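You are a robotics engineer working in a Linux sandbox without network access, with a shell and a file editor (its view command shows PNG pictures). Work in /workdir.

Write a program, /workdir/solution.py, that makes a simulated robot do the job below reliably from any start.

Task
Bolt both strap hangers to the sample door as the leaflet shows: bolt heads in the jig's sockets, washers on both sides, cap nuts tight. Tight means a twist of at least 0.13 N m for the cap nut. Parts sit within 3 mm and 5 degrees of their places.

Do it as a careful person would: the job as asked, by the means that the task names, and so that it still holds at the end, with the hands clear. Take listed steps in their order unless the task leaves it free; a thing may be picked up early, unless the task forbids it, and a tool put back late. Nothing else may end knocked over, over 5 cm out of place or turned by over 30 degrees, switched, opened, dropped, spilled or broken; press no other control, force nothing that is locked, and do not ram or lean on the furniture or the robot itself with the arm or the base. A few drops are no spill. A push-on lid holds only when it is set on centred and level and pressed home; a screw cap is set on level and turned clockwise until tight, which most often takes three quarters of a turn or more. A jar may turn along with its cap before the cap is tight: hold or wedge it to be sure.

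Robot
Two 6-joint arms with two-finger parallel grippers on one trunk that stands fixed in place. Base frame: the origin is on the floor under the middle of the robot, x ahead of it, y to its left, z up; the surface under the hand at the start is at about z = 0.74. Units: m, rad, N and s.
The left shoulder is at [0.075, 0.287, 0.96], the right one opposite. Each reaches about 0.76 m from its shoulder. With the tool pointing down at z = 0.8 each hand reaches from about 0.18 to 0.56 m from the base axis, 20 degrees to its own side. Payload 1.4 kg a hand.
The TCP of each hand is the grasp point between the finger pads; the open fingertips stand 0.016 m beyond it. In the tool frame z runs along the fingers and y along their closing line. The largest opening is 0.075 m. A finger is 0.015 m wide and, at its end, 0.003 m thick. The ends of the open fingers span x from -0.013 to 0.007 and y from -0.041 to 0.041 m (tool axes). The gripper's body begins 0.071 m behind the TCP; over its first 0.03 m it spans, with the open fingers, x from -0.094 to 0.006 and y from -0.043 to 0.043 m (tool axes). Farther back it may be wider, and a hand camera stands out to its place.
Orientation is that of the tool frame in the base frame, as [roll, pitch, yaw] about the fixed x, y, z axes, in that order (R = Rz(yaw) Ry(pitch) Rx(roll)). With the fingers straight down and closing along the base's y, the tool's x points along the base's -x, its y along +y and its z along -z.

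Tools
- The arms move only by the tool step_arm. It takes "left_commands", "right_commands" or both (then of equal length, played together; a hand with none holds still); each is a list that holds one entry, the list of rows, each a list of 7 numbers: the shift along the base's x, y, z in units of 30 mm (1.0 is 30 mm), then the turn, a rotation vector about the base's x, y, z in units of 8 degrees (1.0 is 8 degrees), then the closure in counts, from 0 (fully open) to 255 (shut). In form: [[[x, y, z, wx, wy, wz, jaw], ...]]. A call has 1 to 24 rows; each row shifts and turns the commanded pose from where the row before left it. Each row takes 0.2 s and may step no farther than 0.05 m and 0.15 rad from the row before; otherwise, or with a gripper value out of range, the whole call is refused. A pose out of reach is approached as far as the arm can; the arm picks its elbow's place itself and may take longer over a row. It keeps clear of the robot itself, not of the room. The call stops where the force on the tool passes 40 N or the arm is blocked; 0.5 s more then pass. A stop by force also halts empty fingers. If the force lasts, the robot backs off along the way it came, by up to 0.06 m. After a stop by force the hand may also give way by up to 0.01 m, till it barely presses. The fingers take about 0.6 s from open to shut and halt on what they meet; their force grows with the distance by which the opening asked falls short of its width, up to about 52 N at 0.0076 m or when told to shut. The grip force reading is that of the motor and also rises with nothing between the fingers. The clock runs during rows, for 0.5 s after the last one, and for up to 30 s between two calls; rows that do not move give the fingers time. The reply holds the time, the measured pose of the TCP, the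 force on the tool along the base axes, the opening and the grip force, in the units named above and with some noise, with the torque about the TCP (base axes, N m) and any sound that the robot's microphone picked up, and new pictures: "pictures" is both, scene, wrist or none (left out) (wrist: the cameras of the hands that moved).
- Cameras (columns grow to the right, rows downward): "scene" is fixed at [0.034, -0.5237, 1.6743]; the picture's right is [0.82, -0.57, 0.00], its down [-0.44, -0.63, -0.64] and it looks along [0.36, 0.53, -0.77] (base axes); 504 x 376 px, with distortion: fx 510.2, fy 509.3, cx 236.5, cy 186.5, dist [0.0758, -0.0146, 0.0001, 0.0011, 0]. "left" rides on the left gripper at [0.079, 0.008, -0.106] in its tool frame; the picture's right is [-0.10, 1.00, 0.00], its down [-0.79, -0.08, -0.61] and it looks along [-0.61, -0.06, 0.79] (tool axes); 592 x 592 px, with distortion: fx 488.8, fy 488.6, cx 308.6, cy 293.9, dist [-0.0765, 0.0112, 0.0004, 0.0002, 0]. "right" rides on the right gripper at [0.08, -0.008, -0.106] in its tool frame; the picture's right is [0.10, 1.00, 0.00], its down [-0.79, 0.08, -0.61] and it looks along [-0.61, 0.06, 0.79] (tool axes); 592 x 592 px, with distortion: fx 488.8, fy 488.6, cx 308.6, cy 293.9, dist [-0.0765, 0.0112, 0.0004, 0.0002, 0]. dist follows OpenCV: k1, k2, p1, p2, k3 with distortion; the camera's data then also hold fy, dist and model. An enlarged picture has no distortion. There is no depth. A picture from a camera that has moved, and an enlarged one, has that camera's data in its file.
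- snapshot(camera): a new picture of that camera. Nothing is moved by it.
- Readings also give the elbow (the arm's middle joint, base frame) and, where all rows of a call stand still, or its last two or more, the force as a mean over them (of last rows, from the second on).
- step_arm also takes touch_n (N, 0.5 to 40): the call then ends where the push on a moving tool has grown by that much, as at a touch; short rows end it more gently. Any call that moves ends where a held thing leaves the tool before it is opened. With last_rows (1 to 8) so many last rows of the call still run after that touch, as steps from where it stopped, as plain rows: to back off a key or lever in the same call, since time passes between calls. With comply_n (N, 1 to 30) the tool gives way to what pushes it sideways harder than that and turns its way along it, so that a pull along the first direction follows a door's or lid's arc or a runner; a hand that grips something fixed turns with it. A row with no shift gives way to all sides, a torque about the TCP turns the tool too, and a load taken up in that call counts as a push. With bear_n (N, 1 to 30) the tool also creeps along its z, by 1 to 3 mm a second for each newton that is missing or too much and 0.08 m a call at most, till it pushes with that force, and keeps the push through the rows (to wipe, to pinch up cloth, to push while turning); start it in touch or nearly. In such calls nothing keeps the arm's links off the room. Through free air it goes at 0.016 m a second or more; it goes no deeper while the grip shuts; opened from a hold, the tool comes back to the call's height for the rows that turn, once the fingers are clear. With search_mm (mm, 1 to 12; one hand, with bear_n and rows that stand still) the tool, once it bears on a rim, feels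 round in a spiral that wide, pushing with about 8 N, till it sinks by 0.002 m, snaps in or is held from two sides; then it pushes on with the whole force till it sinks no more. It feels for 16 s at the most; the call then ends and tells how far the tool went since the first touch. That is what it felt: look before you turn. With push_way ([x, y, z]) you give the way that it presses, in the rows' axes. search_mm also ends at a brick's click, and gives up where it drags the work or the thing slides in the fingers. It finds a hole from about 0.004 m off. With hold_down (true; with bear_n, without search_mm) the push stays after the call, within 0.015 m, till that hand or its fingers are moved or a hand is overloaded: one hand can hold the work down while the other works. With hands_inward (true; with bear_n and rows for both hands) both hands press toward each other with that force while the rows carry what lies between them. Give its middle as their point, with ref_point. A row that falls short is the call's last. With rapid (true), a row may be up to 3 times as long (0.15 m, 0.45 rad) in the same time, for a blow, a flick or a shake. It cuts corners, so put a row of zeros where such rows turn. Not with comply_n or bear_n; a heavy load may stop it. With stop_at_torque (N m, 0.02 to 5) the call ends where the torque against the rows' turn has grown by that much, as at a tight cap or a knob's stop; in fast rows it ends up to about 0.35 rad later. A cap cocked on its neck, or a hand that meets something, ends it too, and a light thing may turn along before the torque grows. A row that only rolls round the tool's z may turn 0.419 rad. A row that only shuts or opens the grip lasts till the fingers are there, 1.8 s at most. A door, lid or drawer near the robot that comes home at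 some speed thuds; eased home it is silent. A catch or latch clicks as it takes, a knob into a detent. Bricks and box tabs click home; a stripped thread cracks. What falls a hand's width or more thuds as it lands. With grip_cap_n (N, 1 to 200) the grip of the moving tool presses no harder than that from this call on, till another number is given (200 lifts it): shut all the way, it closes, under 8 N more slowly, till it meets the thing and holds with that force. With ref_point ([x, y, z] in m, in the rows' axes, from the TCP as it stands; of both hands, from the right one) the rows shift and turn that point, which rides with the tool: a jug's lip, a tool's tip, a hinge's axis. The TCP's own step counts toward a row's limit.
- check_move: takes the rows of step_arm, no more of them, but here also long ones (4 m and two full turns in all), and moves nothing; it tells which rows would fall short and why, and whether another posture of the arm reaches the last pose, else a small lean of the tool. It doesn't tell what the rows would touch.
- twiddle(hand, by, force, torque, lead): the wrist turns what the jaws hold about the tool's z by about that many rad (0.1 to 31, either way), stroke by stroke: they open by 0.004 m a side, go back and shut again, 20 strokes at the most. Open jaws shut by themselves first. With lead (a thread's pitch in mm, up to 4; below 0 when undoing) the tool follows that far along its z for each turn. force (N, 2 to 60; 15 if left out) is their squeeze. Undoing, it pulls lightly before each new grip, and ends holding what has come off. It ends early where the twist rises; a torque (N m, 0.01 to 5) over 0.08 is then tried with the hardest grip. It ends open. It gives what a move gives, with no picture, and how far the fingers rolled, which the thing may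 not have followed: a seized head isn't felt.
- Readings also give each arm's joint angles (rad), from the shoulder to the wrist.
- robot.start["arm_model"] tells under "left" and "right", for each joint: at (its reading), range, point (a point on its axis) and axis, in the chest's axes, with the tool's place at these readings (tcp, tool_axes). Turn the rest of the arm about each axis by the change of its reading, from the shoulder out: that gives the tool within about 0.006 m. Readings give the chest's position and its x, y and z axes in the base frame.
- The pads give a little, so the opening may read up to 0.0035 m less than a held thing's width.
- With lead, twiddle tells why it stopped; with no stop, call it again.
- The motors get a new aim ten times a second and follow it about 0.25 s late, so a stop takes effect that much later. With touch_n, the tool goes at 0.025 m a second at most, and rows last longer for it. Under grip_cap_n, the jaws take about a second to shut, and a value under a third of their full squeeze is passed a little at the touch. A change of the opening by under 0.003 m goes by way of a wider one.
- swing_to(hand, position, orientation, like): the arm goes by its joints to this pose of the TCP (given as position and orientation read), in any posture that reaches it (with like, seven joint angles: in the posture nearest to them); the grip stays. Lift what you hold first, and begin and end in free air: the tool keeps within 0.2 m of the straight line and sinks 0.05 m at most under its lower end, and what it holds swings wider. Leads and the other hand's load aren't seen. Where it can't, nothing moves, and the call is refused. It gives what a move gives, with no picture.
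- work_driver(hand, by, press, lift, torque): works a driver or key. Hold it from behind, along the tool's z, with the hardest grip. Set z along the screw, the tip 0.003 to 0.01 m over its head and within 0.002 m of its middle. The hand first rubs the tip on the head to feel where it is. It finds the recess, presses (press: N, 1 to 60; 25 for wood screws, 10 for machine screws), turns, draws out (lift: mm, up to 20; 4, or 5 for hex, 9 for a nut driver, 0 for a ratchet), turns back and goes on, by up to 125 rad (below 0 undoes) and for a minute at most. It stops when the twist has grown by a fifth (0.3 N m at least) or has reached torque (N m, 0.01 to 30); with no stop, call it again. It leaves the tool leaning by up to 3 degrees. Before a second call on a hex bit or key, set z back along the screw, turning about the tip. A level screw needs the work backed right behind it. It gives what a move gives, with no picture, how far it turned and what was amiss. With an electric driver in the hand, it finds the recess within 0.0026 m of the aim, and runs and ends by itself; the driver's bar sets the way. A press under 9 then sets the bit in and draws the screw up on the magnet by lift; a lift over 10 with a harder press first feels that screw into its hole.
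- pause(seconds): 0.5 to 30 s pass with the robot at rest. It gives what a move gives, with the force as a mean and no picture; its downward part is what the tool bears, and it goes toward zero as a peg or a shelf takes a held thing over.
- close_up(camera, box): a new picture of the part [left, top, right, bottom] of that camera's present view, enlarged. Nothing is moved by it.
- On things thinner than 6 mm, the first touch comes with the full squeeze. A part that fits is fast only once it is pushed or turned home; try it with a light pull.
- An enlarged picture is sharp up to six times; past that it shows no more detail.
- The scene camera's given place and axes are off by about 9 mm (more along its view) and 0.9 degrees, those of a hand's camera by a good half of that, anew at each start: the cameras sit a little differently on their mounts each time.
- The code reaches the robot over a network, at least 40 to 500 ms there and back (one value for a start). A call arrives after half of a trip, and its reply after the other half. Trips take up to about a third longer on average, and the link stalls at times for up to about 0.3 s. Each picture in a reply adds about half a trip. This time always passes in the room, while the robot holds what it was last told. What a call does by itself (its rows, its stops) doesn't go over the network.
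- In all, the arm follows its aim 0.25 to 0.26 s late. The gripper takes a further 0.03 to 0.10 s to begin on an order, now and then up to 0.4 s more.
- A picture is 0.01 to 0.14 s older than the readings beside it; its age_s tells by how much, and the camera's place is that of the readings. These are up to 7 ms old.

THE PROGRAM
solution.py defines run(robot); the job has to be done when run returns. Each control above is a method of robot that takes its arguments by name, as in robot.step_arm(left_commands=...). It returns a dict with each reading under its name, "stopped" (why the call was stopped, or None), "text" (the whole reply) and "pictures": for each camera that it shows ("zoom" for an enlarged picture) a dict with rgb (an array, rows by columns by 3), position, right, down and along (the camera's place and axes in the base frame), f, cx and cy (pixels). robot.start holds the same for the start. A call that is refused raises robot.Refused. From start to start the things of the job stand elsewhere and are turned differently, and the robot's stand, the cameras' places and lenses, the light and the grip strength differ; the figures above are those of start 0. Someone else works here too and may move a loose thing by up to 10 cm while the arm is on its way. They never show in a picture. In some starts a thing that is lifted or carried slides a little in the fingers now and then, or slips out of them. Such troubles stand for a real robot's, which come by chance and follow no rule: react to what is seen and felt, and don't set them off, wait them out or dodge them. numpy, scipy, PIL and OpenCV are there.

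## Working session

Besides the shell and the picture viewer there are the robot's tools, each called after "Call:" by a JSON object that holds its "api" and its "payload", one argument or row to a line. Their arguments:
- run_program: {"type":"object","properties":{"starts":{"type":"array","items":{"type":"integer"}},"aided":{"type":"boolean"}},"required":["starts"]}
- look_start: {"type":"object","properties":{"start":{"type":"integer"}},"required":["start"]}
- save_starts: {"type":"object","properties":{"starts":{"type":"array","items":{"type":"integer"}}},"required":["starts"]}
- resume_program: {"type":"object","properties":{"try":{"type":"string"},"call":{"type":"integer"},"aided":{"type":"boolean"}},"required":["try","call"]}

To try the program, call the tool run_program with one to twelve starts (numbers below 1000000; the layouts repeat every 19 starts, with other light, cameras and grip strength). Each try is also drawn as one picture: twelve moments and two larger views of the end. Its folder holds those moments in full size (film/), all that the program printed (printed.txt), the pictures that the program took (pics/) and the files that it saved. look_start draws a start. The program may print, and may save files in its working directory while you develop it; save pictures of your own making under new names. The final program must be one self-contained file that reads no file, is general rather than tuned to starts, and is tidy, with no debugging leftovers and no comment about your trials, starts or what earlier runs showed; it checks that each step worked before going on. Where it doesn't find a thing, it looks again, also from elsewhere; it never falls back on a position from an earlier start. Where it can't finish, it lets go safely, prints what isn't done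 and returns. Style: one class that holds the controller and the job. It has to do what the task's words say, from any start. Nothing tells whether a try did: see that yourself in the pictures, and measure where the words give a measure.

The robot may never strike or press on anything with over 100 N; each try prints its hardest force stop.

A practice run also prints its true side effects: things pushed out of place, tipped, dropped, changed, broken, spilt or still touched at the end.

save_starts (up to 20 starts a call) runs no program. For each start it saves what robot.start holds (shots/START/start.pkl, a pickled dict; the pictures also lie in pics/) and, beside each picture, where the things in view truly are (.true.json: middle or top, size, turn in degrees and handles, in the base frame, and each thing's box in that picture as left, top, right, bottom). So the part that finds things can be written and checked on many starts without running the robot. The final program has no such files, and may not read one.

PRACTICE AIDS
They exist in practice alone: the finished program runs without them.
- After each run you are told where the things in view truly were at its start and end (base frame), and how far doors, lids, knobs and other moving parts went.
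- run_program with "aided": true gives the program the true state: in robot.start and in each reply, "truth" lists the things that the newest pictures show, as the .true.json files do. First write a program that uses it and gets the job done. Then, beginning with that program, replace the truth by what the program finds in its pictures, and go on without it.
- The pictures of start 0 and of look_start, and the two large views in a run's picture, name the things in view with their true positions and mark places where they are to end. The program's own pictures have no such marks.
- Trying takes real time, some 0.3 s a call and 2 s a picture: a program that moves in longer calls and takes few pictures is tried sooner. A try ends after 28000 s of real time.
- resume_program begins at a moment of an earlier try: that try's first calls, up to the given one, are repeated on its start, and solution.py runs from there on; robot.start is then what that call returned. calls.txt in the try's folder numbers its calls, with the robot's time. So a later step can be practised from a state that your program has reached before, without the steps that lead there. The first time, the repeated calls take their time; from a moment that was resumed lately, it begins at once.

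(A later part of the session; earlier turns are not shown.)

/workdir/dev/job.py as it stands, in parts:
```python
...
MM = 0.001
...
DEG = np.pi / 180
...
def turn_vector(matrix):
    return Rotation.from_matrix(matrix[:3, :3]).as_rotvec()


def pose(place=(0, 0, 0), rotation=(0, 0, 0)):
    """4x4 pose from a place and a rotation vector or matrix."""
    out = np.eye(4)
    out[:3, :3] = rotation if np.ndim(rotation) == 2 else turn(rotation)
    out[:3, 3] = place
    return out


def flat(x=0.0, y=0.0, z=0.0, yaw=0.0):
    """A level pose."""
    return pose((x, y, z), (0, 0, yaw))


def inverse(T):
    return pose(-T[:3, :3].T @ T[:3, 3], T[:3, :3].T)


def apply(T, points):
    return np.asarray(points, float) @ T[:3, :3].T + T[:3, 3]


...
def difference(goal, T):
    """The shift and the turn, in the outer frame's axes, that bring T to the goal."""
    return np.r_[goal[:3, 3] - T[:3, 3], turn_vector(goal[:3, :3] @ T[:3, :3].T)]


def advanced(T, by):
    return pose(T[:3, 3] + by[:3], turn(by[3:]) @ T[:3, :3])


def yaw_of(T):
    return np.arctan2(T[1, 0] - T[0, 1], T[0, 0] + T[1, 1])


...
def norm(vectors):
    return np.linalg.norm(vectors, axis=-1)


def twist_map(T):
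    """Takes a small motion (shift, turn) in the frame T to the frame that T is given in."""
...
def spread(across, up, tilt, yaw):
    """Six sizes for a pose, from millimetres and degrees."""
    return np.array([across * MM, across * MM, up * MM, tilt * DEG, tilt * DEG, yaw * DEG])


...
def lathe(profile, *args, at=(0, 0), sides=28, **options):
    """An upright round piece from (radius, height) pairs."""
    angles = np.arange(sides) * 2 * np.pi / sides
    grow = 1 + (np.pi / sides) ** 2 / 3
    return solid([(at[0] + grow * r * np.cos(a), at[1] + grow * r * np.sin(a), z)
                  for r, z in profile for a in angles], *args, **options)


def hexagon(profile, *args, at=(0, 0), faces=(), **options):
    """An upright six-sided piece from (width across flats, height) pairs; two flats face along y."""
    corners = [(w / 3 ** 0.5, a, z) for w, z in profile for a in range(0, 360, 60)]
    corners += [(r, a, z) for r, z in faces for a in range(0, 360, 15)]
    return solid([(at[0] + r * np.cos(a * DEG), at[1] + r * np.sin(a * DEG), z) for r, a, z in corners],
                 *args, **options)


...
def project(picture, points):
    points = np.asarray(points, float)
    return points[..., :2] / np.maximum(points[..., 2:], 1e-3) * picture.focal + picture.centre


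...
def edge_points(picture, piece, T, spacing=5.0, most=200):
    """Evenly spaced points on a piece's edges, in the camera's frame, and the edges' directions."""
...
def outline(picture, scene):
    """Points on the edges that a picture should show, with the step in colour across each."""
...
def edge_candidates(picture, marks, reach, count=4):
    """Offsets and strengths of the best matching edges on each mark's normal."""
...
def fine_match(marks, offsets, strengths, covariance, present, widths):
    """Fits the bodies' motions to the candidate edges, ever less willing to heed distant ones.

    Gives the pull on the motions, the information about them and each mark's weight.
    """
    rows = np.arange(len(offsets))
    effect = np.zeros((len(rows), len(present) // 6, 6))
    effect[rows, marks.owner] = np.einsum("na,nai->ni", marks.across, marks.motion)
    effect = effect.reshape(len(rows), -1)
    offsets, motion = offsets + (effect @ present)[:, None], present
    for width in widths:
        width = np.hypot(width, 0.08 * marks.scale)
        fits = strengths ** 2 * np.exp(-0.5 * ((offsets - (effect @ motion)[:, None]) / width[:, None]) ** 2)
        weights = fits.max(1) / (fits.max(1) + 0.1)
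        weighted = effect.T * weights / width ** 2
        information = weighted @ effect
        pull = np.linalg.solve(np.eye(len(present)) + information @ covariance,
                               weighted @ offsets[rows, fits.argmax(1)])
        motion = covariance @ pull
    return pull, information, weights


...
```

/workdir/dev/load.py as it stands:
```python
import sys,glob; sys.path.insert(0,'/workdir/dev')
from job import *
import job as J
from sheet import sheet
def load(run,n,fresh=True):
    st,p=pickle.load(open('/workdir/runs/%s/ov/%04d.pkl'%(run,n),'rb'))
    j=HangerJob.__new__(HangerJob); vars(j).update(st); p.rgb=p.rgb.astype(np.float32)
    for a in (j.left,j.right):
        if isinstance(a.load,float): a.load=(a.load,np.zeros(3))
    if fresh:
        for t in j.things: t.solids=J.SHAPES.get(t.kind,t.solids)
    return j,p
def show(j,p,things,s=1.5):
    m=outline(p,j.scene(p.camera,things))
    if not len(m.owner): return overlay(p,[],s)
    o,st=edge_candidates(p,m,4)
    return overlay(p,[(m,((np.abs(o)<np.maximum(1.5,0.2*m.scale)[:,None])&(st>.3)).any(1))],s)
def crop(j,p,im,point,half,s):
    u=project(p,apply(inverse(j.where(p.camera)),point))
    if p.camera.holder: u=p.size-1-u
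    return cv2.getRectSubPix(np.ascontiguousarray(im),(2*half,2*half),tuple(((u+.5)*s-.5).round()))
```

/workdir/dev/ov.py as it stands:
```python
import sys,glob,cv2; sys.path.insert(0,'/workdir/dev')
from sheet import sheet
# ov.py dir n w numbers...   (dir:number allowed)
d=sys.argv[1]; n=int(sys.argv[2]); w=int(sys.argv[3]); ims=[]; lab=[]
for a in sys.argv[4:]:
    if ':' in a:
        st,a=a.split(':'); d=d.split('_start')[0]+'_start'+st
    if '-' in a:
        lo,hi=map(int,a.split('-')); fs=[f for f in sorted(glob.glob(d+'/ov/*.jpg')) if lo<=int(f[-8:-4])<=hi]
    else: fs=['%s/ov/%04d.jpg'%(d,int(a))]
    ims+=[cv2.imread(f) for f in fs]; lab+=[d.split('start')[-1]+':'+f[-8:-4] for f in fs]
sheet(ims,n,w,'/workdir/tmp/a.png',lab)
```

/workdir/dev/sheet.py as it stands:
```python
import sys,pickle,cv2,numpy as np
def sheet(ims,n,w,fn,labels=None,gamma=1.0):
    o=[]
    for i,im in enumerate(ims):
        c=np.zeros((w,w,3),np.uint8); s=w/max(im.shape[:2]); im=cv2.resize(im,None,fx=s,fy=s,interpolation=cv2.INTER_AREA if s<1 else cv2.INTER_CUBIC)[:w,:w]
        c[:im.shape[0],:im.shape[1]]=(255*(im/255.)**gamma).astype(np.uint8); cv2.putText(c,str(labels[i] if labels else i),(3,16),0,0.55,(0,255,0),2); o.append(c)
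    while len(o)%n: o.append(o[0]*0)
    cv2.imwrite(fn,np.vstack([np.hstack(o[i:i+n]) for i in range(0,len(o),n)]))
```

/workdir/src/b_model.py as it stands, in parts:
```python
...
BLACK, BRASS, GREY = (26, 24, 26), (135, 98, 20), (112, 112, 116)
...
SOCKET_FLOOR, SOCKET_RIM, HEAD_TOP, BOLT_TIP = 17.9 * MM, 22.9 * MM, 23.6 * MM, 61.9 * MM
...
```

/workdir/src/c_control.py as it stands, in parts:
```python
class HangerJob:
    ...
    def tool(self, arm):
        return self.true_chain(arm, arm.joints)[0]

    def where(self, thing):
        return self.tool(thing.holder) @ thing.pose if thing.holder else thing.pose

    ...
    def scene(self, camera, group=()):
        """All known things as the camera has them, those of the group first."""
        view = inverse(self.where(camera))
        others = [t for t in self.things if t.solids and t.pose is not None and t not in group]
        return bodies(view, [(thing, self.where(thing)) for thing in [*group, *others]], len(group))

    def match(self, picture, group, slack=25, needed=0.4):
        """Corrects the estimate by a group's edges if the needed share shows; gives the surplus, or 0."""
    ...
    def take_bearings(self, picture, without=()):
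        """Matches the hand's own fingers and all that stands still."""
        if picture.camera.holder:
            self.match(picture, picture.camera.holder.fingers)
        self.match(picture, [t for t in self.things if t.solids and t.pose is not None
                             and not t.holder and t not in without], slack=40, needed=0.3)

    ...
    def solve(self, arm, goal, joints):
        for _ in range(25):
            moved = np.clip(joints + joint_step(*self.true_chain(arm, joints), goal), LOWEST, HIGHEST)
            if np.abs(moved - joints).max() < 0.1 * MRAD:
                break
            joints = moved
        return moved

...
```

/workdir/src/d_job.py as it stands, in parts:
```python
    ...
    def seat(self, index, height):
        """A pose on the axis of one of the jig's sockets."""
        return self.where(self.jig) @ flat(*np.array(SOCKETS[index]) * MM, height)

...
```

```bash
cd /workdir && grep -E "ID|POSTURE" runs/014_start5/log.txt | cut -c1-200; grep -v pulse runs/014_start12/log.txt | sed -n 24,200p | cut -c1-200
```

```text
16 40s POSTURE [ 0.43  1.01  0.9   0.7   0.03 -0.  ]
18 41s ID ((0.0, 0, 0.0),) F [-7.35 -1.4 ] [-7.19 -1.1 ] T -0.0 -0.02 dq [ 1.31 -1.85  0.92]
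20 43s ID ((-1.0, 2, -1.0),) F [-7.68 -0.9 ] [-7.1 -0.8] T 0.02 -0.03 dq [ 1.18 -1.98  1.02]
22 45s ID ((-2.0, 4, -2.0),) F [-6.79 -1.2 ] [-7.4 -0.3] T 0.01 -0.03 dq [ 1.04 -2.08  1.13]
24 47s ID ((-1.0, 2, -1.0),) F [-2.69  0.4 ] [-2.68 -0.4 ] T 0.04 0.0 dq [ 0.95 -2.   -0.8 ]
26 50s ID ((0.0, 0, 0.0),) F [-2.47 -0.2 ] [-1.53 -1.6 ] T 0.0 0.01 dq [ 0.9  -2.09 -0.76]
28 52s ID ((1.0, -2, 1.0),) F [-3.79 -1.1 ] [-2.91 -0.3 ] T -0.03 0.03 dq [ 1.44 -3.43 -0.11]
30 54s ID ((2.0, -4, 2.0),) F [-2.51 -1.2 ] [-2.39 -1.1 ] T -0.0 -0.0 dq [ 1.38 -3.5  -0.06]
32 56s ID ((3.0, -6, 3.0),) F [-3.74 -1.2 ] [-3.58 -0.6 ] T -0.01 0.01 dq [ 1.16 -4.14  1.04]
34 58s ID ((4.0, -8, 4.0),) F [-5.09 -1.2 ] [-5.52 -1.3 ] T 0.01 -0.04 dq [ 1.3  -5.79  0.92]
36 61s ID ((0.0, 0, 0.0),) F [-0.75 -0.6 ] [-0.03 -0.1 ] T 0.01 0.03 dq [ 1.42 -5.3  -0.1 ]
38 63s ID ((8, 0, 0),) F [5.04 1.7 ] [5.71 0.8 ] T 0.09 0.08 dq [ 1.18 -3.66 -1.43]
40 65s ID ((16, 0, 0),) F [3.04 2.3 ] [0.05 1.5 ] T 0.09 0.04 dq [ 1.38 -0.76 -0.58]
42 68s ID ((0, 0, 0),) F [ 4.34 -0.2 ] [5.96 0.7 ] T 0.05 0.04 dq [ 0.93 -0.9  -1.77]
44 70s ID ((-16, 0, 0),) F [ 2.16 -1.  ] [ 2.95 -1.8 ] T -0.02 -0.03 dq [ 0.23 -1.25 -0.78]
46 72s ID ((0, 0, 0),) F [6.78 1.2 ] [ 6.93 -0.2 ] T 0.05 0.09 dq [-0.28 -0.24 -1.34]
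48 74s ID ((0, -6, 0),) F [-6.5 -2.1] [-8.  -1.4] T -0.02 -0.05 dq [ 0.75 -1.89 -0.64]
50 76s ID ((0, 0, 0),) F [6.84 0.6 ] [ 5.98 -0.1 ] T 0.06 0.04 dq [-0.43 -0.31 -1.21]
52 79s ID ((0, 0, 10),) F [6.84 0.1 ] [6.38 0.7 ] T 0.0 0.03 dq [-0.41 -0.21 -1.23]
54 81s ID ((0, 0, -10),) F [-1.06 -0.3 ] [2.55 1.1 ] T 0.06 0.06 dq [ 0.16 -0.05 -5.14]
56 83s ID ((0, 0, 0),) F [-1.68 -0.6 ] [-1.65 -1.  ] T -0.02 -0.03 dq [ 0.95 -0.61 -5.26]
58 86s ID ((25, 0, 0), (0, 0, 0)) F [-2.06 -0.6 ] [-0.73 -0.1 ] T -0.01 0.03 dq [ 0.59 -0.71 -4.97]
60 88s ID ((-25, 0, 0), (0, 0, 0)) F [-1.94 -0.5 ] [-1.61 -0.2 ] T -0.04 -0.01 dq [ 0.53 -0.77 -4.92]
62 90s ID ((25, 0, 0), (0, 0, 0)) F [-4.23 -1.  ] [-5.14 -0.5 ] T -0.05 0.0 dq [ 0.72 -2.06 -3.61]
64 93s ID ((0, 0, 15), (0, 0, 0)) F [-0.62 -0.7 ] [-2.66  0.4 ] T 0.01 -0.03 dq [ 0.6  -1.97 -0.52]
66 95s ID ((0, 0, -15), (0, 0, 0)) F [6.05 0.6 ] [6.22 0.5 ] T 0.03 0.06 dq [-0.71 -0.6  -5.53]
67 100s POSTURE [0.56 0.66 1.48 0.66 0.07 0.11]
69 100s ID ((0.0, 0, 0.0),) F [-0.73 -0.2 ] [-0.39 -0.5 ] T 0.03 0.02 dq [-0.08 -0.11  0.  ]
71 103s ID ((-1.0, 2, -1.0),) F [ 3.13 -0.1 ] [1.52 0.2 ] T 0.01 0.01 dq [-0.2  -0.09  0.11]
73 105s ID ((-2.0, 4, -2.0),) F [2.65 0.1 ] [1.84 0.  ] T 0.1 0.04 dq [-0.2  -0.09  0.11]
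75 107s ID ((-1.0, 2, -1.0),) F [ 1.58 -0.7 ] [2.11 0.2 ] T 0.07 0.04 dq [-0.13 -0.04  0.01]
77 109s ID ((0.0, 0, 0.0),) F [ 2.01 -0.1 ] [ 2.3 -0.7] T 0.06 0.08 dq [-0.18  0.02  0.03]
79 112s ID ((1.0, -2, 1.0),) F [2.87 0.8 ] [2.34 0.4 ] T 0.06 0.04 dq [-0.78  1.28 -0.51]
81 114s ID ((2.0, -4, 2.0),) F [ 0.75 -0.8 ] [ 0.49 -0.8 ] T 0.03 0.04 dq [-0.17  0.02  0.05]
83 116s ID ((3.0, -6, 3.0),) F [-0.7 -0.4] [0.04 0.1 ] T 0.05 0.03 dq [-0.38 -0.1  -0.45]
85 118s ID ((4.0, -8, 4.0),) F [-0.55 -0.2 ] [ 0.01 -0.1 ] T 0.08 0.03 dq [-0.38 -0.1  -0.45]
87 121s ID ((0.0, 0, 0.0),) F [ 0.87 -0.5 ] [0.48 0.5 ] T 0.07 0.01 dq [-0.14  0.43 -1.53]
89 123s ID ((8, 0, 0),) F [-2.53 -0.3 ] [-2.39 -0.1 ] T 0.01 0.04 dq [-0.06 -0.01 -0.08]
91 125s ID ((16, 0, 0),) F [-3.33  0.7 ] [-2.14  1.2 ] T 0.04 0.05 dq [ 0.51 -0.29 -0.81]
93 127s ID ((0, 0, 0),) F [-3.03 -0.5 ] [-3.23 -0.2 ] T -0.03 -0.03 dq [-0.16 -0.15 -0.47]
95 130s ID ((-16, 0, 0),) F [ 2.42 -1.2 ] [ 0.94 -1.  ] T -0.01 0.0 dq [-0.78 -0.65 -1.1 ]
97 132s ID ((0, 0, 0),) F [ 2.27 -0.4 ] [-1.76 -0.8 ] T -0.01 -0.06 dq [-0.47 -0.3  -0.34]
99 134s ID ((0, -6, 0),) F [-3.13 -0.9 ] [-3.23 -1.6 ] T -0.05 -0.08 dq [-0.4  -1.25 -0.37]
101 136s ID ((0, 0, 0),) F [ 0.88 -0.5 ] [0.05 0.4 ] T 0.0 -0.05 dq [-0.41 -1.22 -0.36]
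103 139s ID ((0, 0, 10),) F [-0.82 -0.5 ] [-0.11 -0.2 ] T -0.02 -0.04 dq [-0.37 -1.39  1.14]
105 141s ID ((0, 0, -10),) F [-2.72 -1.4 ] [-3.19 -1.2 ] T -0.0 0.05 dq [ 0.14 -0.91  0.43]
107 143s ID ((0, 0, 0),) F [-0.02  0.1 ] [0.01 0.4 ] T 0.07 0.04 dq [-0.11 -1.   -0.08]
109 145s ID ((25, 0, 0), (0, 0, 0)) F [-0.49  1.2 ] [-0.57  0.  ] T -0.05 -0.01 dq [-0.41 -1.59  1.08]
111 148s ID ((-25, 0, 0), (0, 0, 0)) F [5.48 0.5 ] [5.26 0.2 ] T 0.11 0.12 dq [-0.54 -0.35 -0.25]
113 150s ID ((25, 0, 0), (0, 0, 0)) F [-0.72  0.7 ] [-1.99  0.  ] T 0.0 -0.03 dq [ 0.07 -0.87  0.38]
115 153s ID ((0, 0, 15), (0, 0, 0)) F [-0.57 -0.6 ] [-0.56 -1.3 ] T -0.04 -0.02 dq [-0.02 -0.88  0.49]
117 155s ID ((0, 0, -15), (0, 0, 0)) F [ 0.65 -0.1 ] [-0.96 -0.2 ] T -0.03 -0.03 dq [-0.41 -1.12 -2.75]
16 39s   move left 11 miss mrad [-4.05  3.14 -1.81 13.29 -7.49 -3.57] mm [-2.83 -0.84 -1.48]
17 39s   pic 17 left f489 finger:0.84 table:0.73 door:0.74[,0.1,0.1,-1.,]
18 41s   move left 4 miss mrad [-1.26  4.68 -0.77 12.16 -0.94  0.09] mm [-3.24 -0.74 -2.34]
19 41s   pic 19 left f489 finger:0.82 table:0.74 door:0.72[-0.2,0.1,-0.1]
20 44s  trim 1 [ 2.8  0.5  1.7  0.1 -0.8  0.1] -> [ 0.2  0.7  0.2  0.  -0.2  0.2]
21 44s  trim 0 [ 0.2  0.1  0.2  0.1 -0.2  0.1] -> [ 0.2  0.1  0.2  0.1 -0.2  0.1]
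21 44s   pic 21 left f489 finger:0.82 table:0.72 door:0.72[-0.1,0.,-0.,]
22 46s   lower [ 0.9 19.3  0.4  0.4  0.   0.7] gap 28.2 grip 0.1
22 46s  lower 6.8 got 7.4
22 46s  trim 0 [ 0.1  0.1  0.6  0.1 -0.2  0.1] -> [ 0.1  0.1  0.6  0.1 -0.2  0.1]
23 46s   pic 23 left f489 finger:0.73 table:0.72 door:0.70[-0.,0.,-0.]
24 49s   set_jaws [-1.3  0.4 -0.   0.  -2.3  0.9] gap 13.9 grip 54.7
25 51s   move left 7 miss mrad [-0.42  0.98 -0.97  1.37 -0.27  0.53] mm [-0.07 -0.11 -0.19]
26 51s  in hand [24.64 -0.05 53.36] tilt 0.1
26 51s   pic 26 left f489 finger:0.61 table:0.81 door:0.65[-0.1,-0.4,-0.9]
28 60s   move left 29 miss mrad [-0.96 -0.34 -4.57  4.29 -3.12 -1.61] mm [ 0.33 -0.25  1.37]
29 60s   pic 29 left f489 finger:0.38(no) table:0.00(no) door:0.19(no)
30 62s   lower [ 1.8 26.9 -1.1 -0.3  1.7 -1.2] gap 13.9 grip 55.3
31 64s   lower [-1.6  1.  -1.2  0.5 -0.5 -1.6] gap 13.9 grip 54.9
32 66s   lower [ 1.1  1.  -0.6 -0.2 -0.1 -0.7] gap 13.9 grip 54.9
32 66s  lower 24.4 got 13.7
33 67s   set_jaws [ 0.1  0.2  2.3  0.8  1.9 -0.4] gap 13.9 grip 54.5
34 70s   set_jaws [-0.2 -1.4  2.  -0.4 -0.  -0.2] gap 25.7 grip 0.0
35 71s   move left 5 miss mrad [-0.37 -0.89 -0.51 -0.84 -0.16 -0.02] mm [ 0.31 -0.37  0.63]
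36 71s RESULT door True [ 0.23  0.06 -7.02 -0.73  0.32 -0.09]
36 71s   pic 36 left f489 finger:0.68 table:0.77 door:0.77[-0.4,-6.2,3.8]
38 80s   move left 29 miss mrad [-1.68  5.88 -0.66 -2.62  2.98  1.65] mm [-0.49 -1.61 -2.8 ]
39 80s   pic 39 left f489 finger:0.85 table:0.68 hanger:0.82[,0.1,0.5,-0.8]
40 82s   move left 4 miss mrad [ 1.    7.78 -1.19  7.26  0.71  2.19] mm [-1.95  0.34 -6.12]
41 82s   pic 41 left f489 finger:0.50 table:0.53 hanger:0.76[-0.2,0.7,0.2]
42 84s  trim 1 [ 2.3 -1.1  7.   0.3 -0.9 -0.2] -> [-0.1 -0.5  0.6  0.   0.5  0.1]
43 86s   move left 7 miss mrad [ 1.01 -3.72  4.17 -0.64  3.32  3.63] mm [-0.41  0.06  0.75]
44 86s  trim 0 [ 0.   2.2  0.5  0.  -0.2  0.3] -> [ 0.   2.2  0.5  0.  -0.2  0.3]
44 86s   pic 44 left f489 finger:0.87 table:0.60 hanger:0.74[-0.2,0.4,-0.4]
45 90s   set_jaws [  0.1  -3.5  -5.5 -33.3  -5.9   1.3] gap 5.0 grip 55.3
46 90s   pic 46 left f489 finger:0.85 table:0.66
47 92s   move left 7 miss mrad [-0.8   0.66 -3.53 11.33 -3.14 -0.3 ] mm [-0.11 -0.01 -1.59]
48 92s   pic 48 left f489 finger:0.82 table:0.88
49 98s   move left 20 miss mrad [ 0.24 -2.12  3.38 -8.08 -4.36 -8.81] mm [0.35 0.69 1.81]
50 98s   pic 50 left f489 finger:0.84 table:0.78
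51 100s   move left 5 miss mrad [ -1.01   1.81   2.56 -18.48   1.99  -1.65] mm [ 0.45 -0.66  2.15]
52 100s   pic 52 left f489 finger:0.85 table:0.88
53 103s   set_jaws [-0.3  0.6 -0.6 15.  -0.7  0.6] gap 14.3 grip 2.1
54 104s   move left 4 miss mrad [-0.56  2.18 -2.87 -7.81  2.53 -0.28] mm [ 1.13 -0.28  1.22]
55 104s   pic 55 left f489 
56 108s   move left 10 miss mrad [-0.04  3.74 -0.5  -2.22 -1.45  0.23] mm [-0.14  0.13 -1.09]
58 114s   move left 26 miss mrad [-1.01  2.17 -4.38  5.2   2.12 -2.81] mm [-0.27 -0.91  0.13]
59 114s LAID [0. 0. 0. 0. 0. 0.]
59 114s PICK left hanger [539.83 289.35 748.17] [75, 15]
59 114s   pic 59 left f489 finger:0.87 table:0.87 hanger:0.43(no) hanger:0.51(no) hanger:0.49(no) hanger:0.48(no)
60 118s   move left 6 miss mrad [-0.38  2.47  6.21 -0.41  3.38 -1.07] mm [-2.03 -0.91 -2.68]
61 118s FAILED Traceback (most recent call last):
  File "solution.py", line 1442, in run
    space['scenario'](job, start)
    ~~~~~~~~~~~~~~~~~^^^^^^^^^^^^
  File "<string>", line 41, in scenario
  File "solution.py", line 1176, in pass_over
    self.take(arm, part, T)
    ~~~~~~~~~^^^^^^^^^^^^^^
  File "solution.py", line 1172, in take
    self.pick(arm, part, yaws[0], max(leans[0], leans[1] + tilt_of(self.where(part)) - tilt_of(T)))
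    ~~~~~~~~~^^^^^^^^^^^^^^^^^^^^^^^^^^^^^^^^^^^^^^^^^^^^^^^^^^^^^^^^^^^^^^^^^^^^^^^^^^^^^^^^^^^^^^
  File "solution.py", line 1425, in pick
    super().pick(arm, part, *a, **k)
    ~~~~~~~~~~~~^^^^^^^^^^^^^^^^^^^^
  File "solution.py", line 1073, in pick
    raise RuntimeError(f"a {part.kind} is not where it was")
RuntimeError: a hanger is not where it was

61 118s   pic 61 left f489 finger:0.71 table:0.87 hanger:0.35(no)
61 118s jig (array([566.54,  48.61, 740.04]), np.float64(-0.4))
61 118s board (array([ 486.65, -224.47,  739.99]), np.float64(-0.8))
61 118s door (array([519.73,  51.12, 755.52]), np.float64(-0.2))
61 118s hanger (array([539.83, 289.35, 748.17]), np.float64(75.0))
61 118s hanger (array([830.8 , 374.77, 761.93]), np.float64(112.4))
61 118s left offset [  7.09   3.74  -6.75 -20.44  30.01 -25.9 ] sag [0.   0.54 0.57 3.32 9.78 0.02] base [ -0.36  -1.07  -1.2    2.97 -10.57   0.6 ] mount [ 1.15 -3.77  7.04 -5.89  3.31 -3.02]
61 118s right offset [ -1.95   0.1   -5.74  -2.82  20.18 -38.11] sag [ 0.    0.98  0.39  9.   12.05  0.  ] base [-0.77  0.2   1.67  0.48 -2.56 -0.17] mount [ 3.74  4.25 -0.6  -1.48  4.74 -3.33]
61 118s CHECKPOINT end
```

```bash
cd /workdir && python dev/ov.py runs/014_start12 3 620 26 29 44 52 59 61
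```

```text
(no output)
```

View /workdir/tmp/a.png

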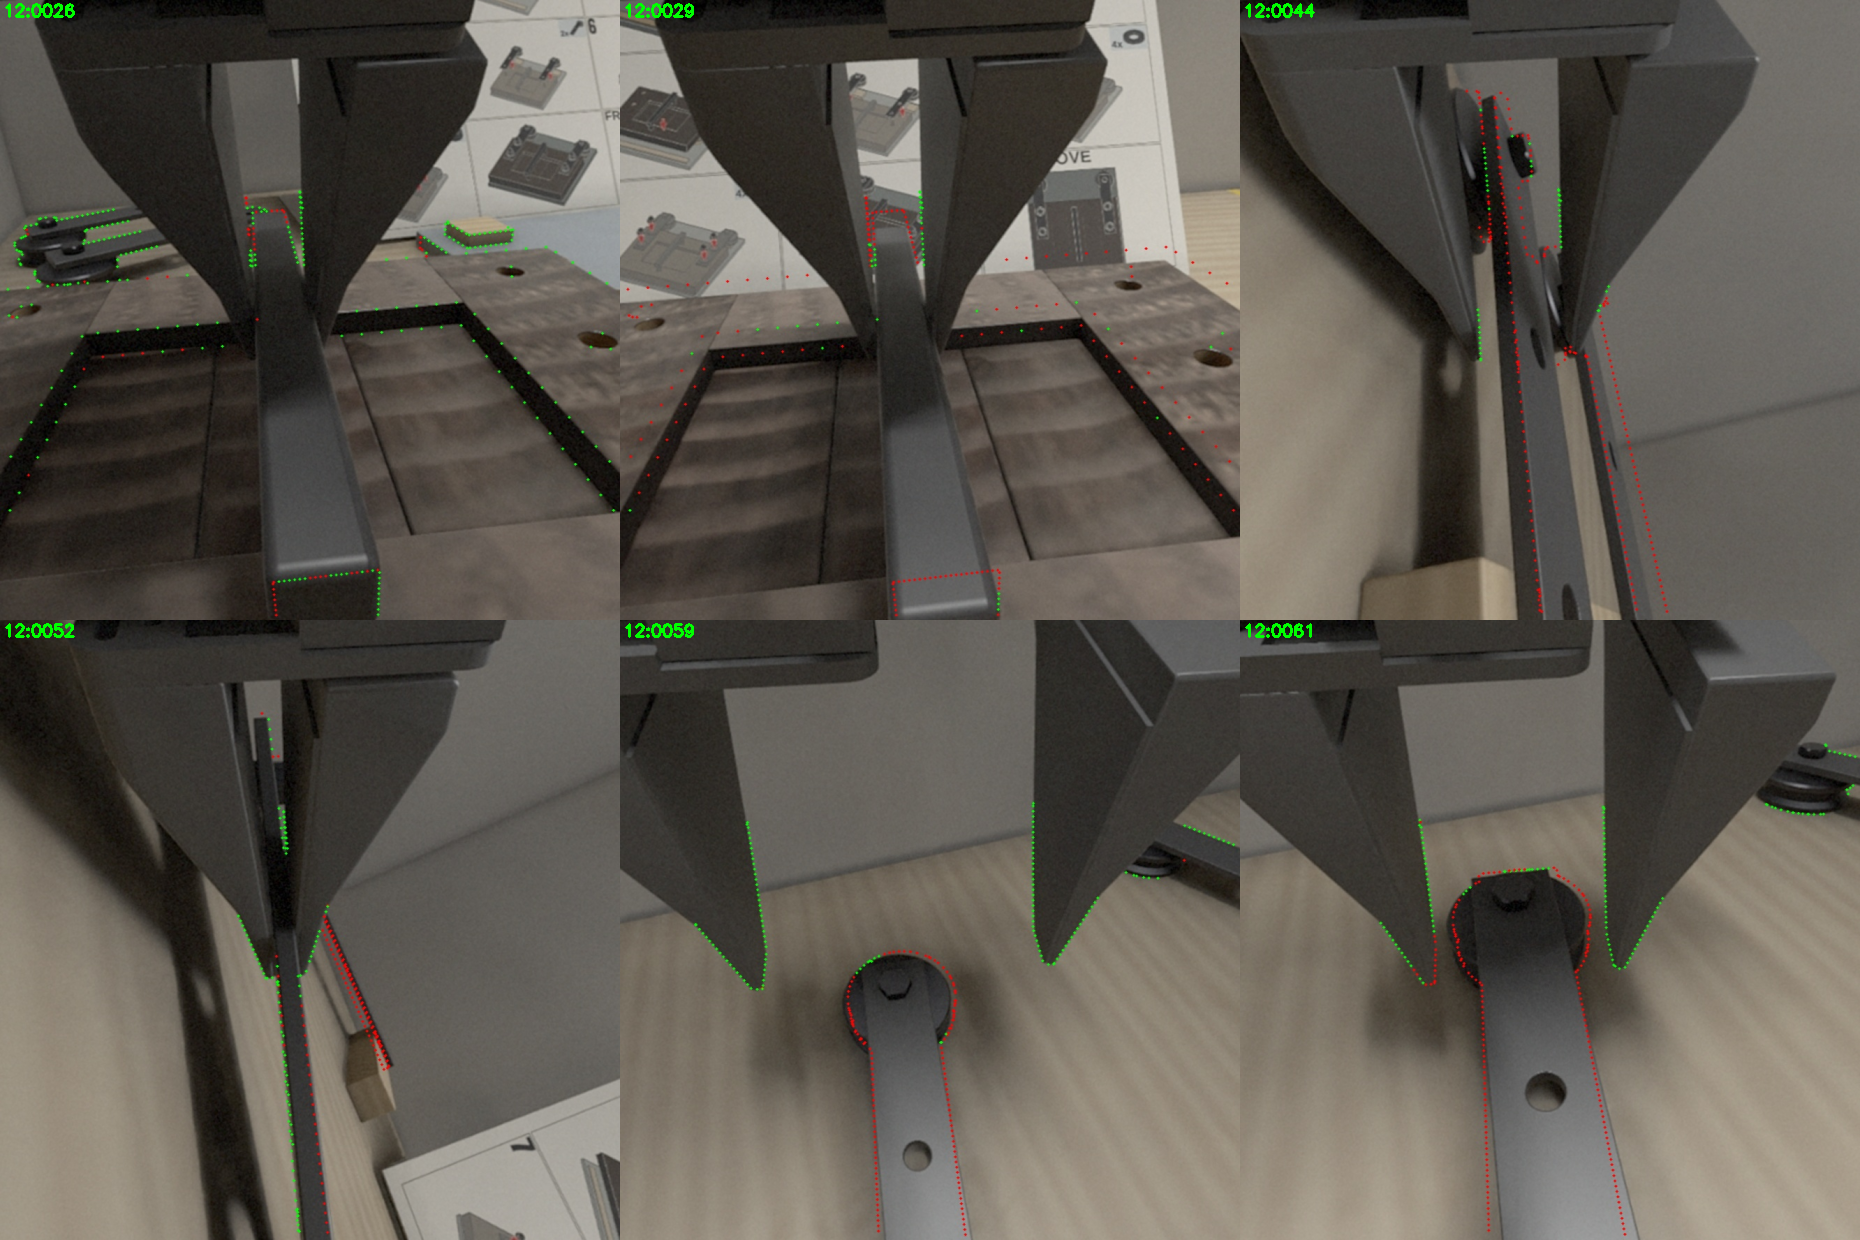

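```bash
cd /workdir && cat > dev/t4.py <<'P'
from load import *
ims=[]
for run,n in (('014_start2',34),('014_start2',58),('014_start2',24),('014_start2',27)):
    j,p=load(run,n); p.results=[]
    a=j.right; b=j.bolts[1]
    j.take_bearings(p,[b]); j.match(p,[b])
    cam=j.where(p.camera); T=j.where(b)
    print(n, difference(T,j.seat(1,SOCKET_RIM))/spread(1,1,1,1), 'dist', norm(T[:3,3]-cam[:3,3]), 'in hand', (inverse(j.tool(a))@T)[:3,3]/MM, 'incam', (inverse(cam)@T)[:3,3]/MM, 'fingers', [(inverse(cam)@j.where(f))[:3,3]/MM for f in a.fingers])
    s=3.5
    im=show(j,p,[b,j.jig,j.board,*a.fingers],s)
    ims+=[crop(j,p,im,apply(T,(0,0,.036)),480,s),crop(j,p,im,apply(T,(0,0,.002)),480,s)]
sheet(ims,4,480,'/workdir/tmp/a.png',['']*8)
P
python dev/t4.py; grep -E "RESULT|sunk|in hand|bolt:" runs/014_start0/log.txt | cut -c1-200 | head -40
```

```text
34 [ 1.65  1.03  5.32  0.37 -1.45  0.21] dist 0.15675973890117187 in hand [15.05 -0.04 38.6 ] incam [ -2.1  -38.03 152.06] fingers [array([ -7.3 ,  -2.71, 130.32]), array([  0.82,  -2.36, 130.94])]
58 [ 1.24  0.2   1.82 -0.31 -0.59 -0.02] dist 0.15652908429743903 in hand [15.07 -0.09 38.44] incam [ -2.12 -37.96 151.84] fingers [array([ -7.27,  -2.73, 130.24]), array([  0.81,  -2.33, 130.88])]
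24 [ -30.4  -125.81  -14.18    0.34   -1.1     9.32] dist 0.1589112034933764 in hand [13.99  0.81 40.38] incam [ -1.37 -38.24 154.24] fingers [array([-15.78,  -3.5 , 129.68]), array([  9.42,  -1.81, 131.54])]
27 [ -32.93 -127.79   13.36    0.11   -1.84    1.98] dist 0.15696554889761943 in hand [15.    0.02 38.73] incam [ -2.05 -38.07 152.27] fingers [array([ -7.31,  -2.79, 130.37]), array([  0.81,  -2.4 , 130.95])]
17 38s   pic 17 right f673 finger:0.72 table:0.78 bolt:0.72[-0.1,0.1,0.5]
19 40s   pic 19 right f1207 finger:0.82 table:0.80 bolt:0.61[,0.,,0.,-0.1]
23 44s   pic 23 right f1172 finger:0.84 table:0.82 bolt:0.59[0.1,0.,0.1]
25 46s   pic 25 right f1187 finger:0.82 table:0.82 bolt:0.58[,0.,-0.,0.]
28 49s   pic 28 right f1195 finger:0.79 table:0.84 bolt:0.59[,0.1,-0.,,0.1]
31 54s  in hand [20.63 -0.1  37.44] tilt 1.7
31 54s   pic 31 right f1505 finger:0.81 table:0.74 bolt:0.66[-0.,,0.7,-2.2] bolt:0.83[,0.,,0.3,-0.8] bolt:0.82[,0.,,0.3,-0.9] bolt:0.73[,0.2,0.2,-0.3] bolt:0.71[0.3,0.1,0.2]
33 58s   pic 33 right f489 finger:0.78 table:0.84 bolt:0.87[,0.2,-0.2,0.5]
35 60s   pic 35 right f1188 finger:0.70 table:0.77 bolt:0.73[-0.,0.,-0.]
37 61s   pic 37 right f1186 finger:0.69 table:0.76 bolt:0.75[-0.,0.,-0.]
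40 65s sunk [-0.69 -0.24 -3.51  0.19 -1.13 -0.74]
40 65s   pic 40 right f1186 finger:0.79 table:0.75 bolt:0.73[-0.,,0.1,-0.2]
43 70s RESULT bolt True [ 0.2  -1.22  0.01  0.05 -0.09  0.8 ]
43 70s   pic 43 right f1020 finger:0.72 table:0.75 bolt:0.70[-0.1,0.,-0.1]
45 74s   pic 45 right f708 finger:0.78 table:0.80 bolt:0.67[-0.2,0.1,0.4]
47 76s   pic 47 right f1221 finger:0.82 table:0.64 bolt:0.63[,0.3,0.1,-0.2]
50 78s   pic 50 right f1209 finger:0.82 table:0.61 bolt:0.63[,0.2,0.1,-0.,]
53 82s   pic 53 right f1209 finger:0.82 table:0.74 bolt:0.64[0.1,0.,0.2]
56 86s  in hand [15.6   0.15 38.72] tilt 2.9
56 86s   pic 56 right f1529 finger:0.77 table:0.64 bolt:0.71[-0.1,0.1,-1.3] bolt:0.71[-0.1,0.1,-1.3] bolt:0.71[-0.1,0.1,-1.3] bolt:0.71[-0.,,0.1,-1.3] bolt:0.57[-0.1,0.2,-1.6]
58 91s   pic 58 right f489 finger:0.89 table:0.82 bolt:0.86[,0.,-0.1,0.2]
60 92s   pic 60 right f1198 finger:0.86 table:0.69 bolt:0.71[-0.,,0.1,-0.5]
66 98s   pic 66 right f1194 finger:0.86 table:0.71 bolt:0.68[-0.,,0.,-0.2]
70 103s sunk [ 0.96  0.02  2.09  0.02 -0.81  0.62]
70 103s   pic 70 right f1192 finger:0.87 table:0.72 bolt:0.58[-0.,0.,-0.]
72 105s   pic 72 right f1191 finger:0.88 table:0.73 bolt:0.73[-0.,,0.,-0.1]
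76 109s   pic 76 right f1191 finger:0.88 table:0.73 bolt:0.74[-0.,-0.,-0.]
78 111s   pic 78 right f1191 finger:0.88 table:0.73 bolt:0.74[-0.,-0.,-0.]
82 116s sunk [ 0.9   0.65  2.13 -0.   -0.34 -0.54]
82 116s   pic 82 right f1191 finger:0.87 table:0.71 bolt:0.61[-0.,0.,0.]
84 118s   pic 84 right f1191 finger:0.87 table:0.71 bolt:0.60[-0.,0.,0.]
86 120s   pic 86 right f1191 finger:0.88 table:0.71 bolt:0.68[-0.,0.,-0.]
90 125s sunk [ 1.43  0.64  2.14 -0.16 -0.5   0.13]
90 125s   pic 90 right f1191 finger:0.87 table:0.70 bolt:0.60[-0.,0.,0.]
92 127s   pic 92 right f1191 finger:0.87 table:0.71 bolt:0.62[-0.,0.,-0.]
94 128s   pic 94 right f1191 finger:0.88 table:0.71 bolt:0.72[-0.,-0.,-0.]
98 133s sunk [ 1.04  0.69  2.11 -0.1  -0.42 -0.01]
98 133s   pic 98 right f1191 finger:0.87 table:0.71 bolt:0.61[-0.,0.,0.]
100 135s   pic 100 right f1191 finger:0.87 table:0.70 bolt:0.62[-0.,0.,0.]
102 137s   pic 102 right f1191 finger:0.87 table:0.71 bolt:0.69[-0.,-0.,-0.]
```

View /workdir/tmp/a.png

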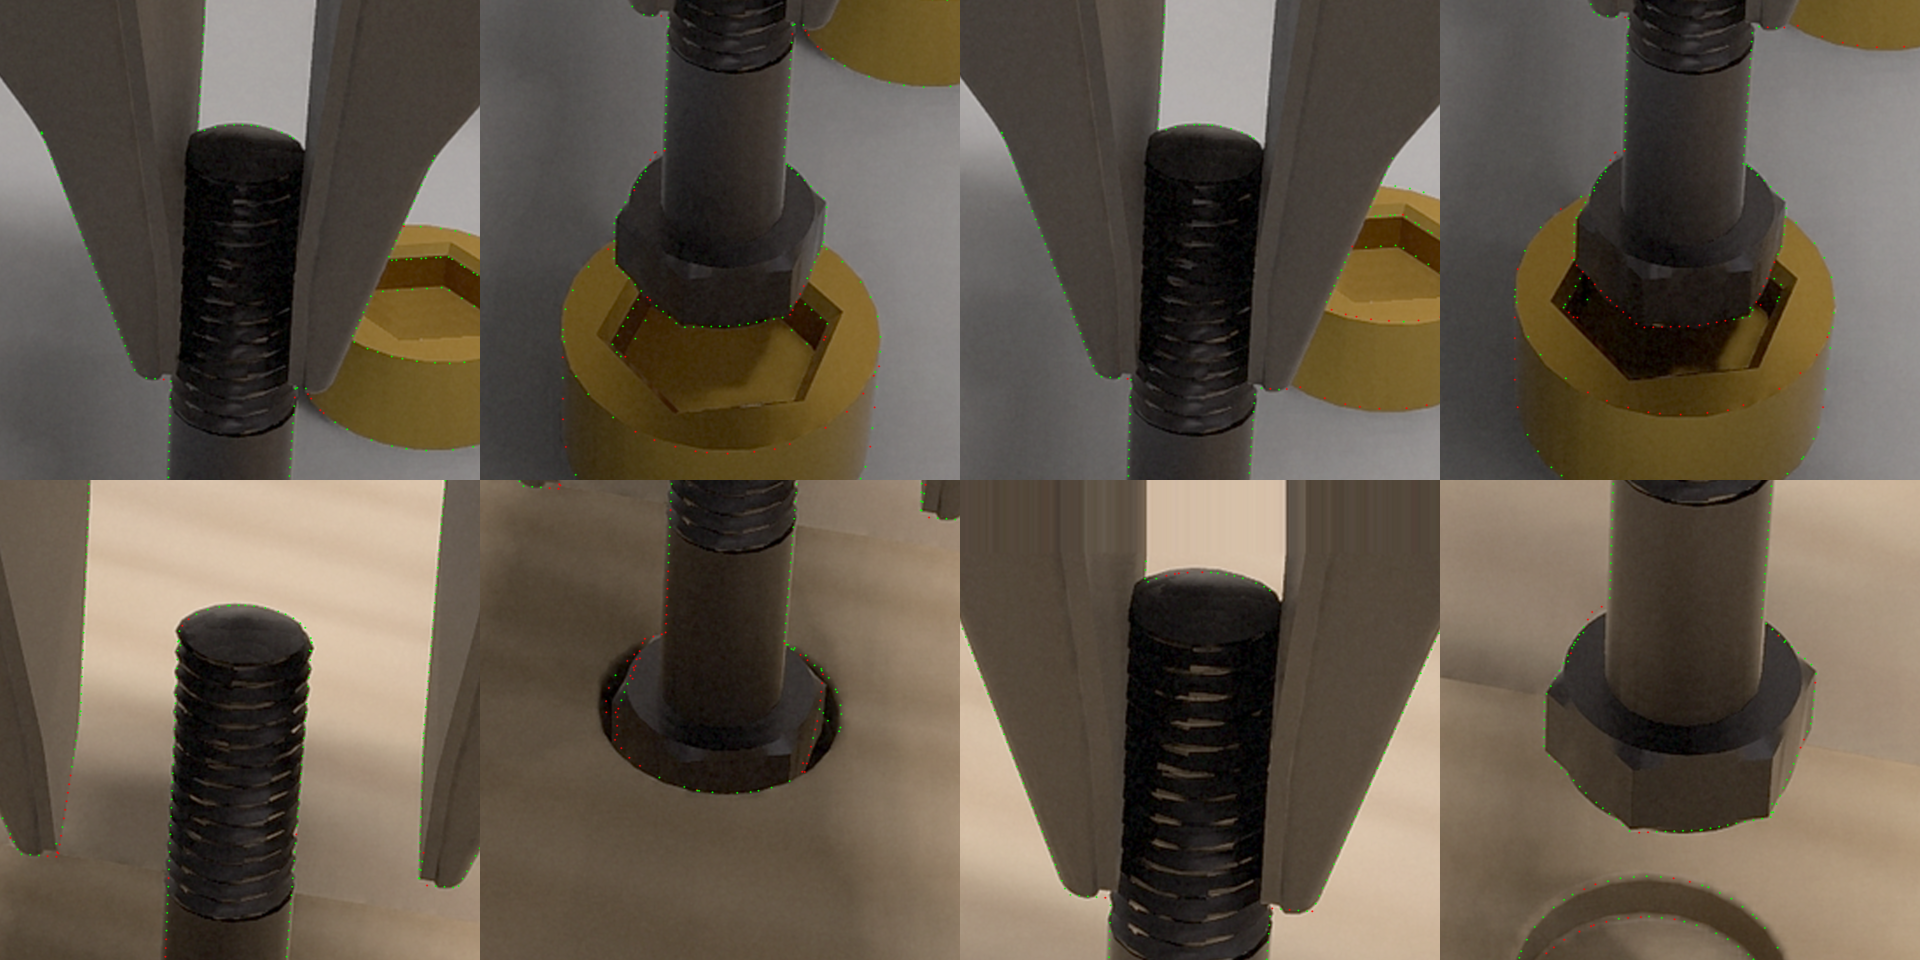

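```bash
cd /workdir && cat > dev/t5.py <<'P'
from load import *
from scipy.optimize import minimize
def bolt(P):
    r,rt,af,h,c,fr,tip,dome=P
    return [hexagon([(af, c), (af, h-c)], BLACK, faces=[(fr, 0), (fr, h)]),
             lathe([(r, h), (rt, tip-dome), (rt*.55, tip-dome*.3), (0.3, tip)], BLACK)]
data=[]
for run,n,i,dz in (('014_start2',34,1,154.5),('014_start2',27,1,154.5),('014_start2',45,1,154.5),('014_start0',56,1,None),('014_start0',60,1,None),('014_start0',31,0,None),('014_start0',35,0,None)):
    if dz is None:
        j,p=load(run,53 if i else 28); j.take_bearings(p,[j.bolts[i]]); j.match(p,[j.bolts[i]]); dz=(inverse(j.where(p.camera))@j.where(j.bolts[i]))[2,3]/MM
    j,p=load(run,n); b=j.bolts[i]
    if n in (27,56,31):
        j2,_=load(run,n+2); b.pose=j2.bolts[i].pose
    j.take_bearings(p,[b]); j.match(p,[b])
    C=inverse(j.where(p.camera))@j.where(b); print(run,n,C[2,3]/MM,dz); C[:3,3]*=dz*MM/C[2,3]
    data.append([j,p,b,C])
def res(d,P):
    j,p,b,C=d; b.solids=bolt(P); b.pose=p.camera.pose@C
    m=outline(p,j.scene(p.camera,[b])); o,st=edge_candidates(p,m,6)
    k=(st**2*np.exp(-o**2/8)).argmax(1); n=np.arange(len(o)); o,st=o[n,k],st[n,k]
    w=st**2*np.exp(-o**2/8)
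    Jm=np.einsum('na,nai->ni',m.across,m.motion)@twist_map(pose(C[:3,3]))
    return m,o,w,Jm
P=np.array([4.5,4.5,14.3,5.9,.8,6.9,44,1.4])
for it in range(6):
    A=[];Y=[]
    for q,d in enumerate(data):
        m,o,w,Jm=res(d,P); j,p,b,C=d
        cols=[]
        for k in range(len(P)):
            P2=P.copy(); P2[k]+=.05; sol=bolt(P2)
            pts=[edge_points(p,s,C,.5,4000) for s in sol]; px=project(p,np.concatenate([a for a,_ in pts])); al=np.concatenate([a for _,a in pts])
            dd=px[None]-m.pixels[:,None]; near=(norm(dd)+3*np.abs(m.across@al.T)).argmin(1)
            cols.append(np.clip((dd[np.arange(len(o)),near]*m.across).sum(1)/.05,-1.5*m.scale,1.5*m.scale))
        row=np.zeros((len(o),len(P)+5*len(data))); row[:,:len(P)]=np.array(cols).T; row[:,len(P)+5*q:len(P)+5*q+5]=Jm[:,[0,1,3,4,5]]*[MM,MM,DEG,DEG,DEG]
        A.append(row*np.sqrt(w)[:,None]); Y.append(o*np.sqrt(w))
    A=np.concatenate(A);Y=np.concatenate(Y); pr=np.r_[[30,30,30,100,100,100,1e5,100],np.ones(5*len(data))*3]
    z=np.linalg.solve(A.T@A+np.diag(pr),A.T@Y); P+=z[:len(P)]
    for q,d in enumerate(data):
        v=z[len(P)+5*q:][:5]; d[3]=advanced(d[3],np.r_[v[:2]*MM,0,v[2:]*DEG])
    print(P,np.sqrt((Y**2).mean()))
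for j,p,b,C in data: print(turn_vector(j.where(b)@flat(yaw=-yaw_of(j.where(b))))/DEG)
P
python dev/t5.py
```

```text
014_start2 34 152.06209771777364 154.5
014_start2 27 151.74679124296017 154.5
014_start2 45 151.9162700946096 154.5
014_start0 56 160.88056367601396 162.79353142264586
014_start0 60 161.08690281305238 162.79353142264586
014_start0 31 157.26023131265205 158.67917729402473
014_start0 35 158.1452755131387 158.67917729402473
[ 4.61  4.45 14.27  5.85  0.88  7.14 44.    1.29] 0.8106795537286948
[ 4.62  4.43 14.28  5.79  0.92  7.17 44.    1.33] 0.5502800810811183
[ 4.62  4.45 14.29  5.77  0.93  7.18 44.    1.4 ] 0.5381562159109776
[ 4.62  4.45 14.29  5.76  0.92  7.19 44.    1.45] 0.525980124388612
[ 4.63  4.44 14.3   5.77  0.92  7.19 44.    1.47] 0.5257963782387175
[ 4.62  4.45 14.29  5.79  0.92  7.18 44.    1.49] 0.534327677112083
[ 0.38 -0.56 -0.  ]
[ 0.14 -1.17  0.  ]
[-0.03 -0.09 -0.  ]
[ 0.13 -0.39 -0.  ]
[-0.67  2.25 -0.  ]
[ 0.61 -0.36 -0.  ]
[ 0.12 -0.81  0.  ]
```

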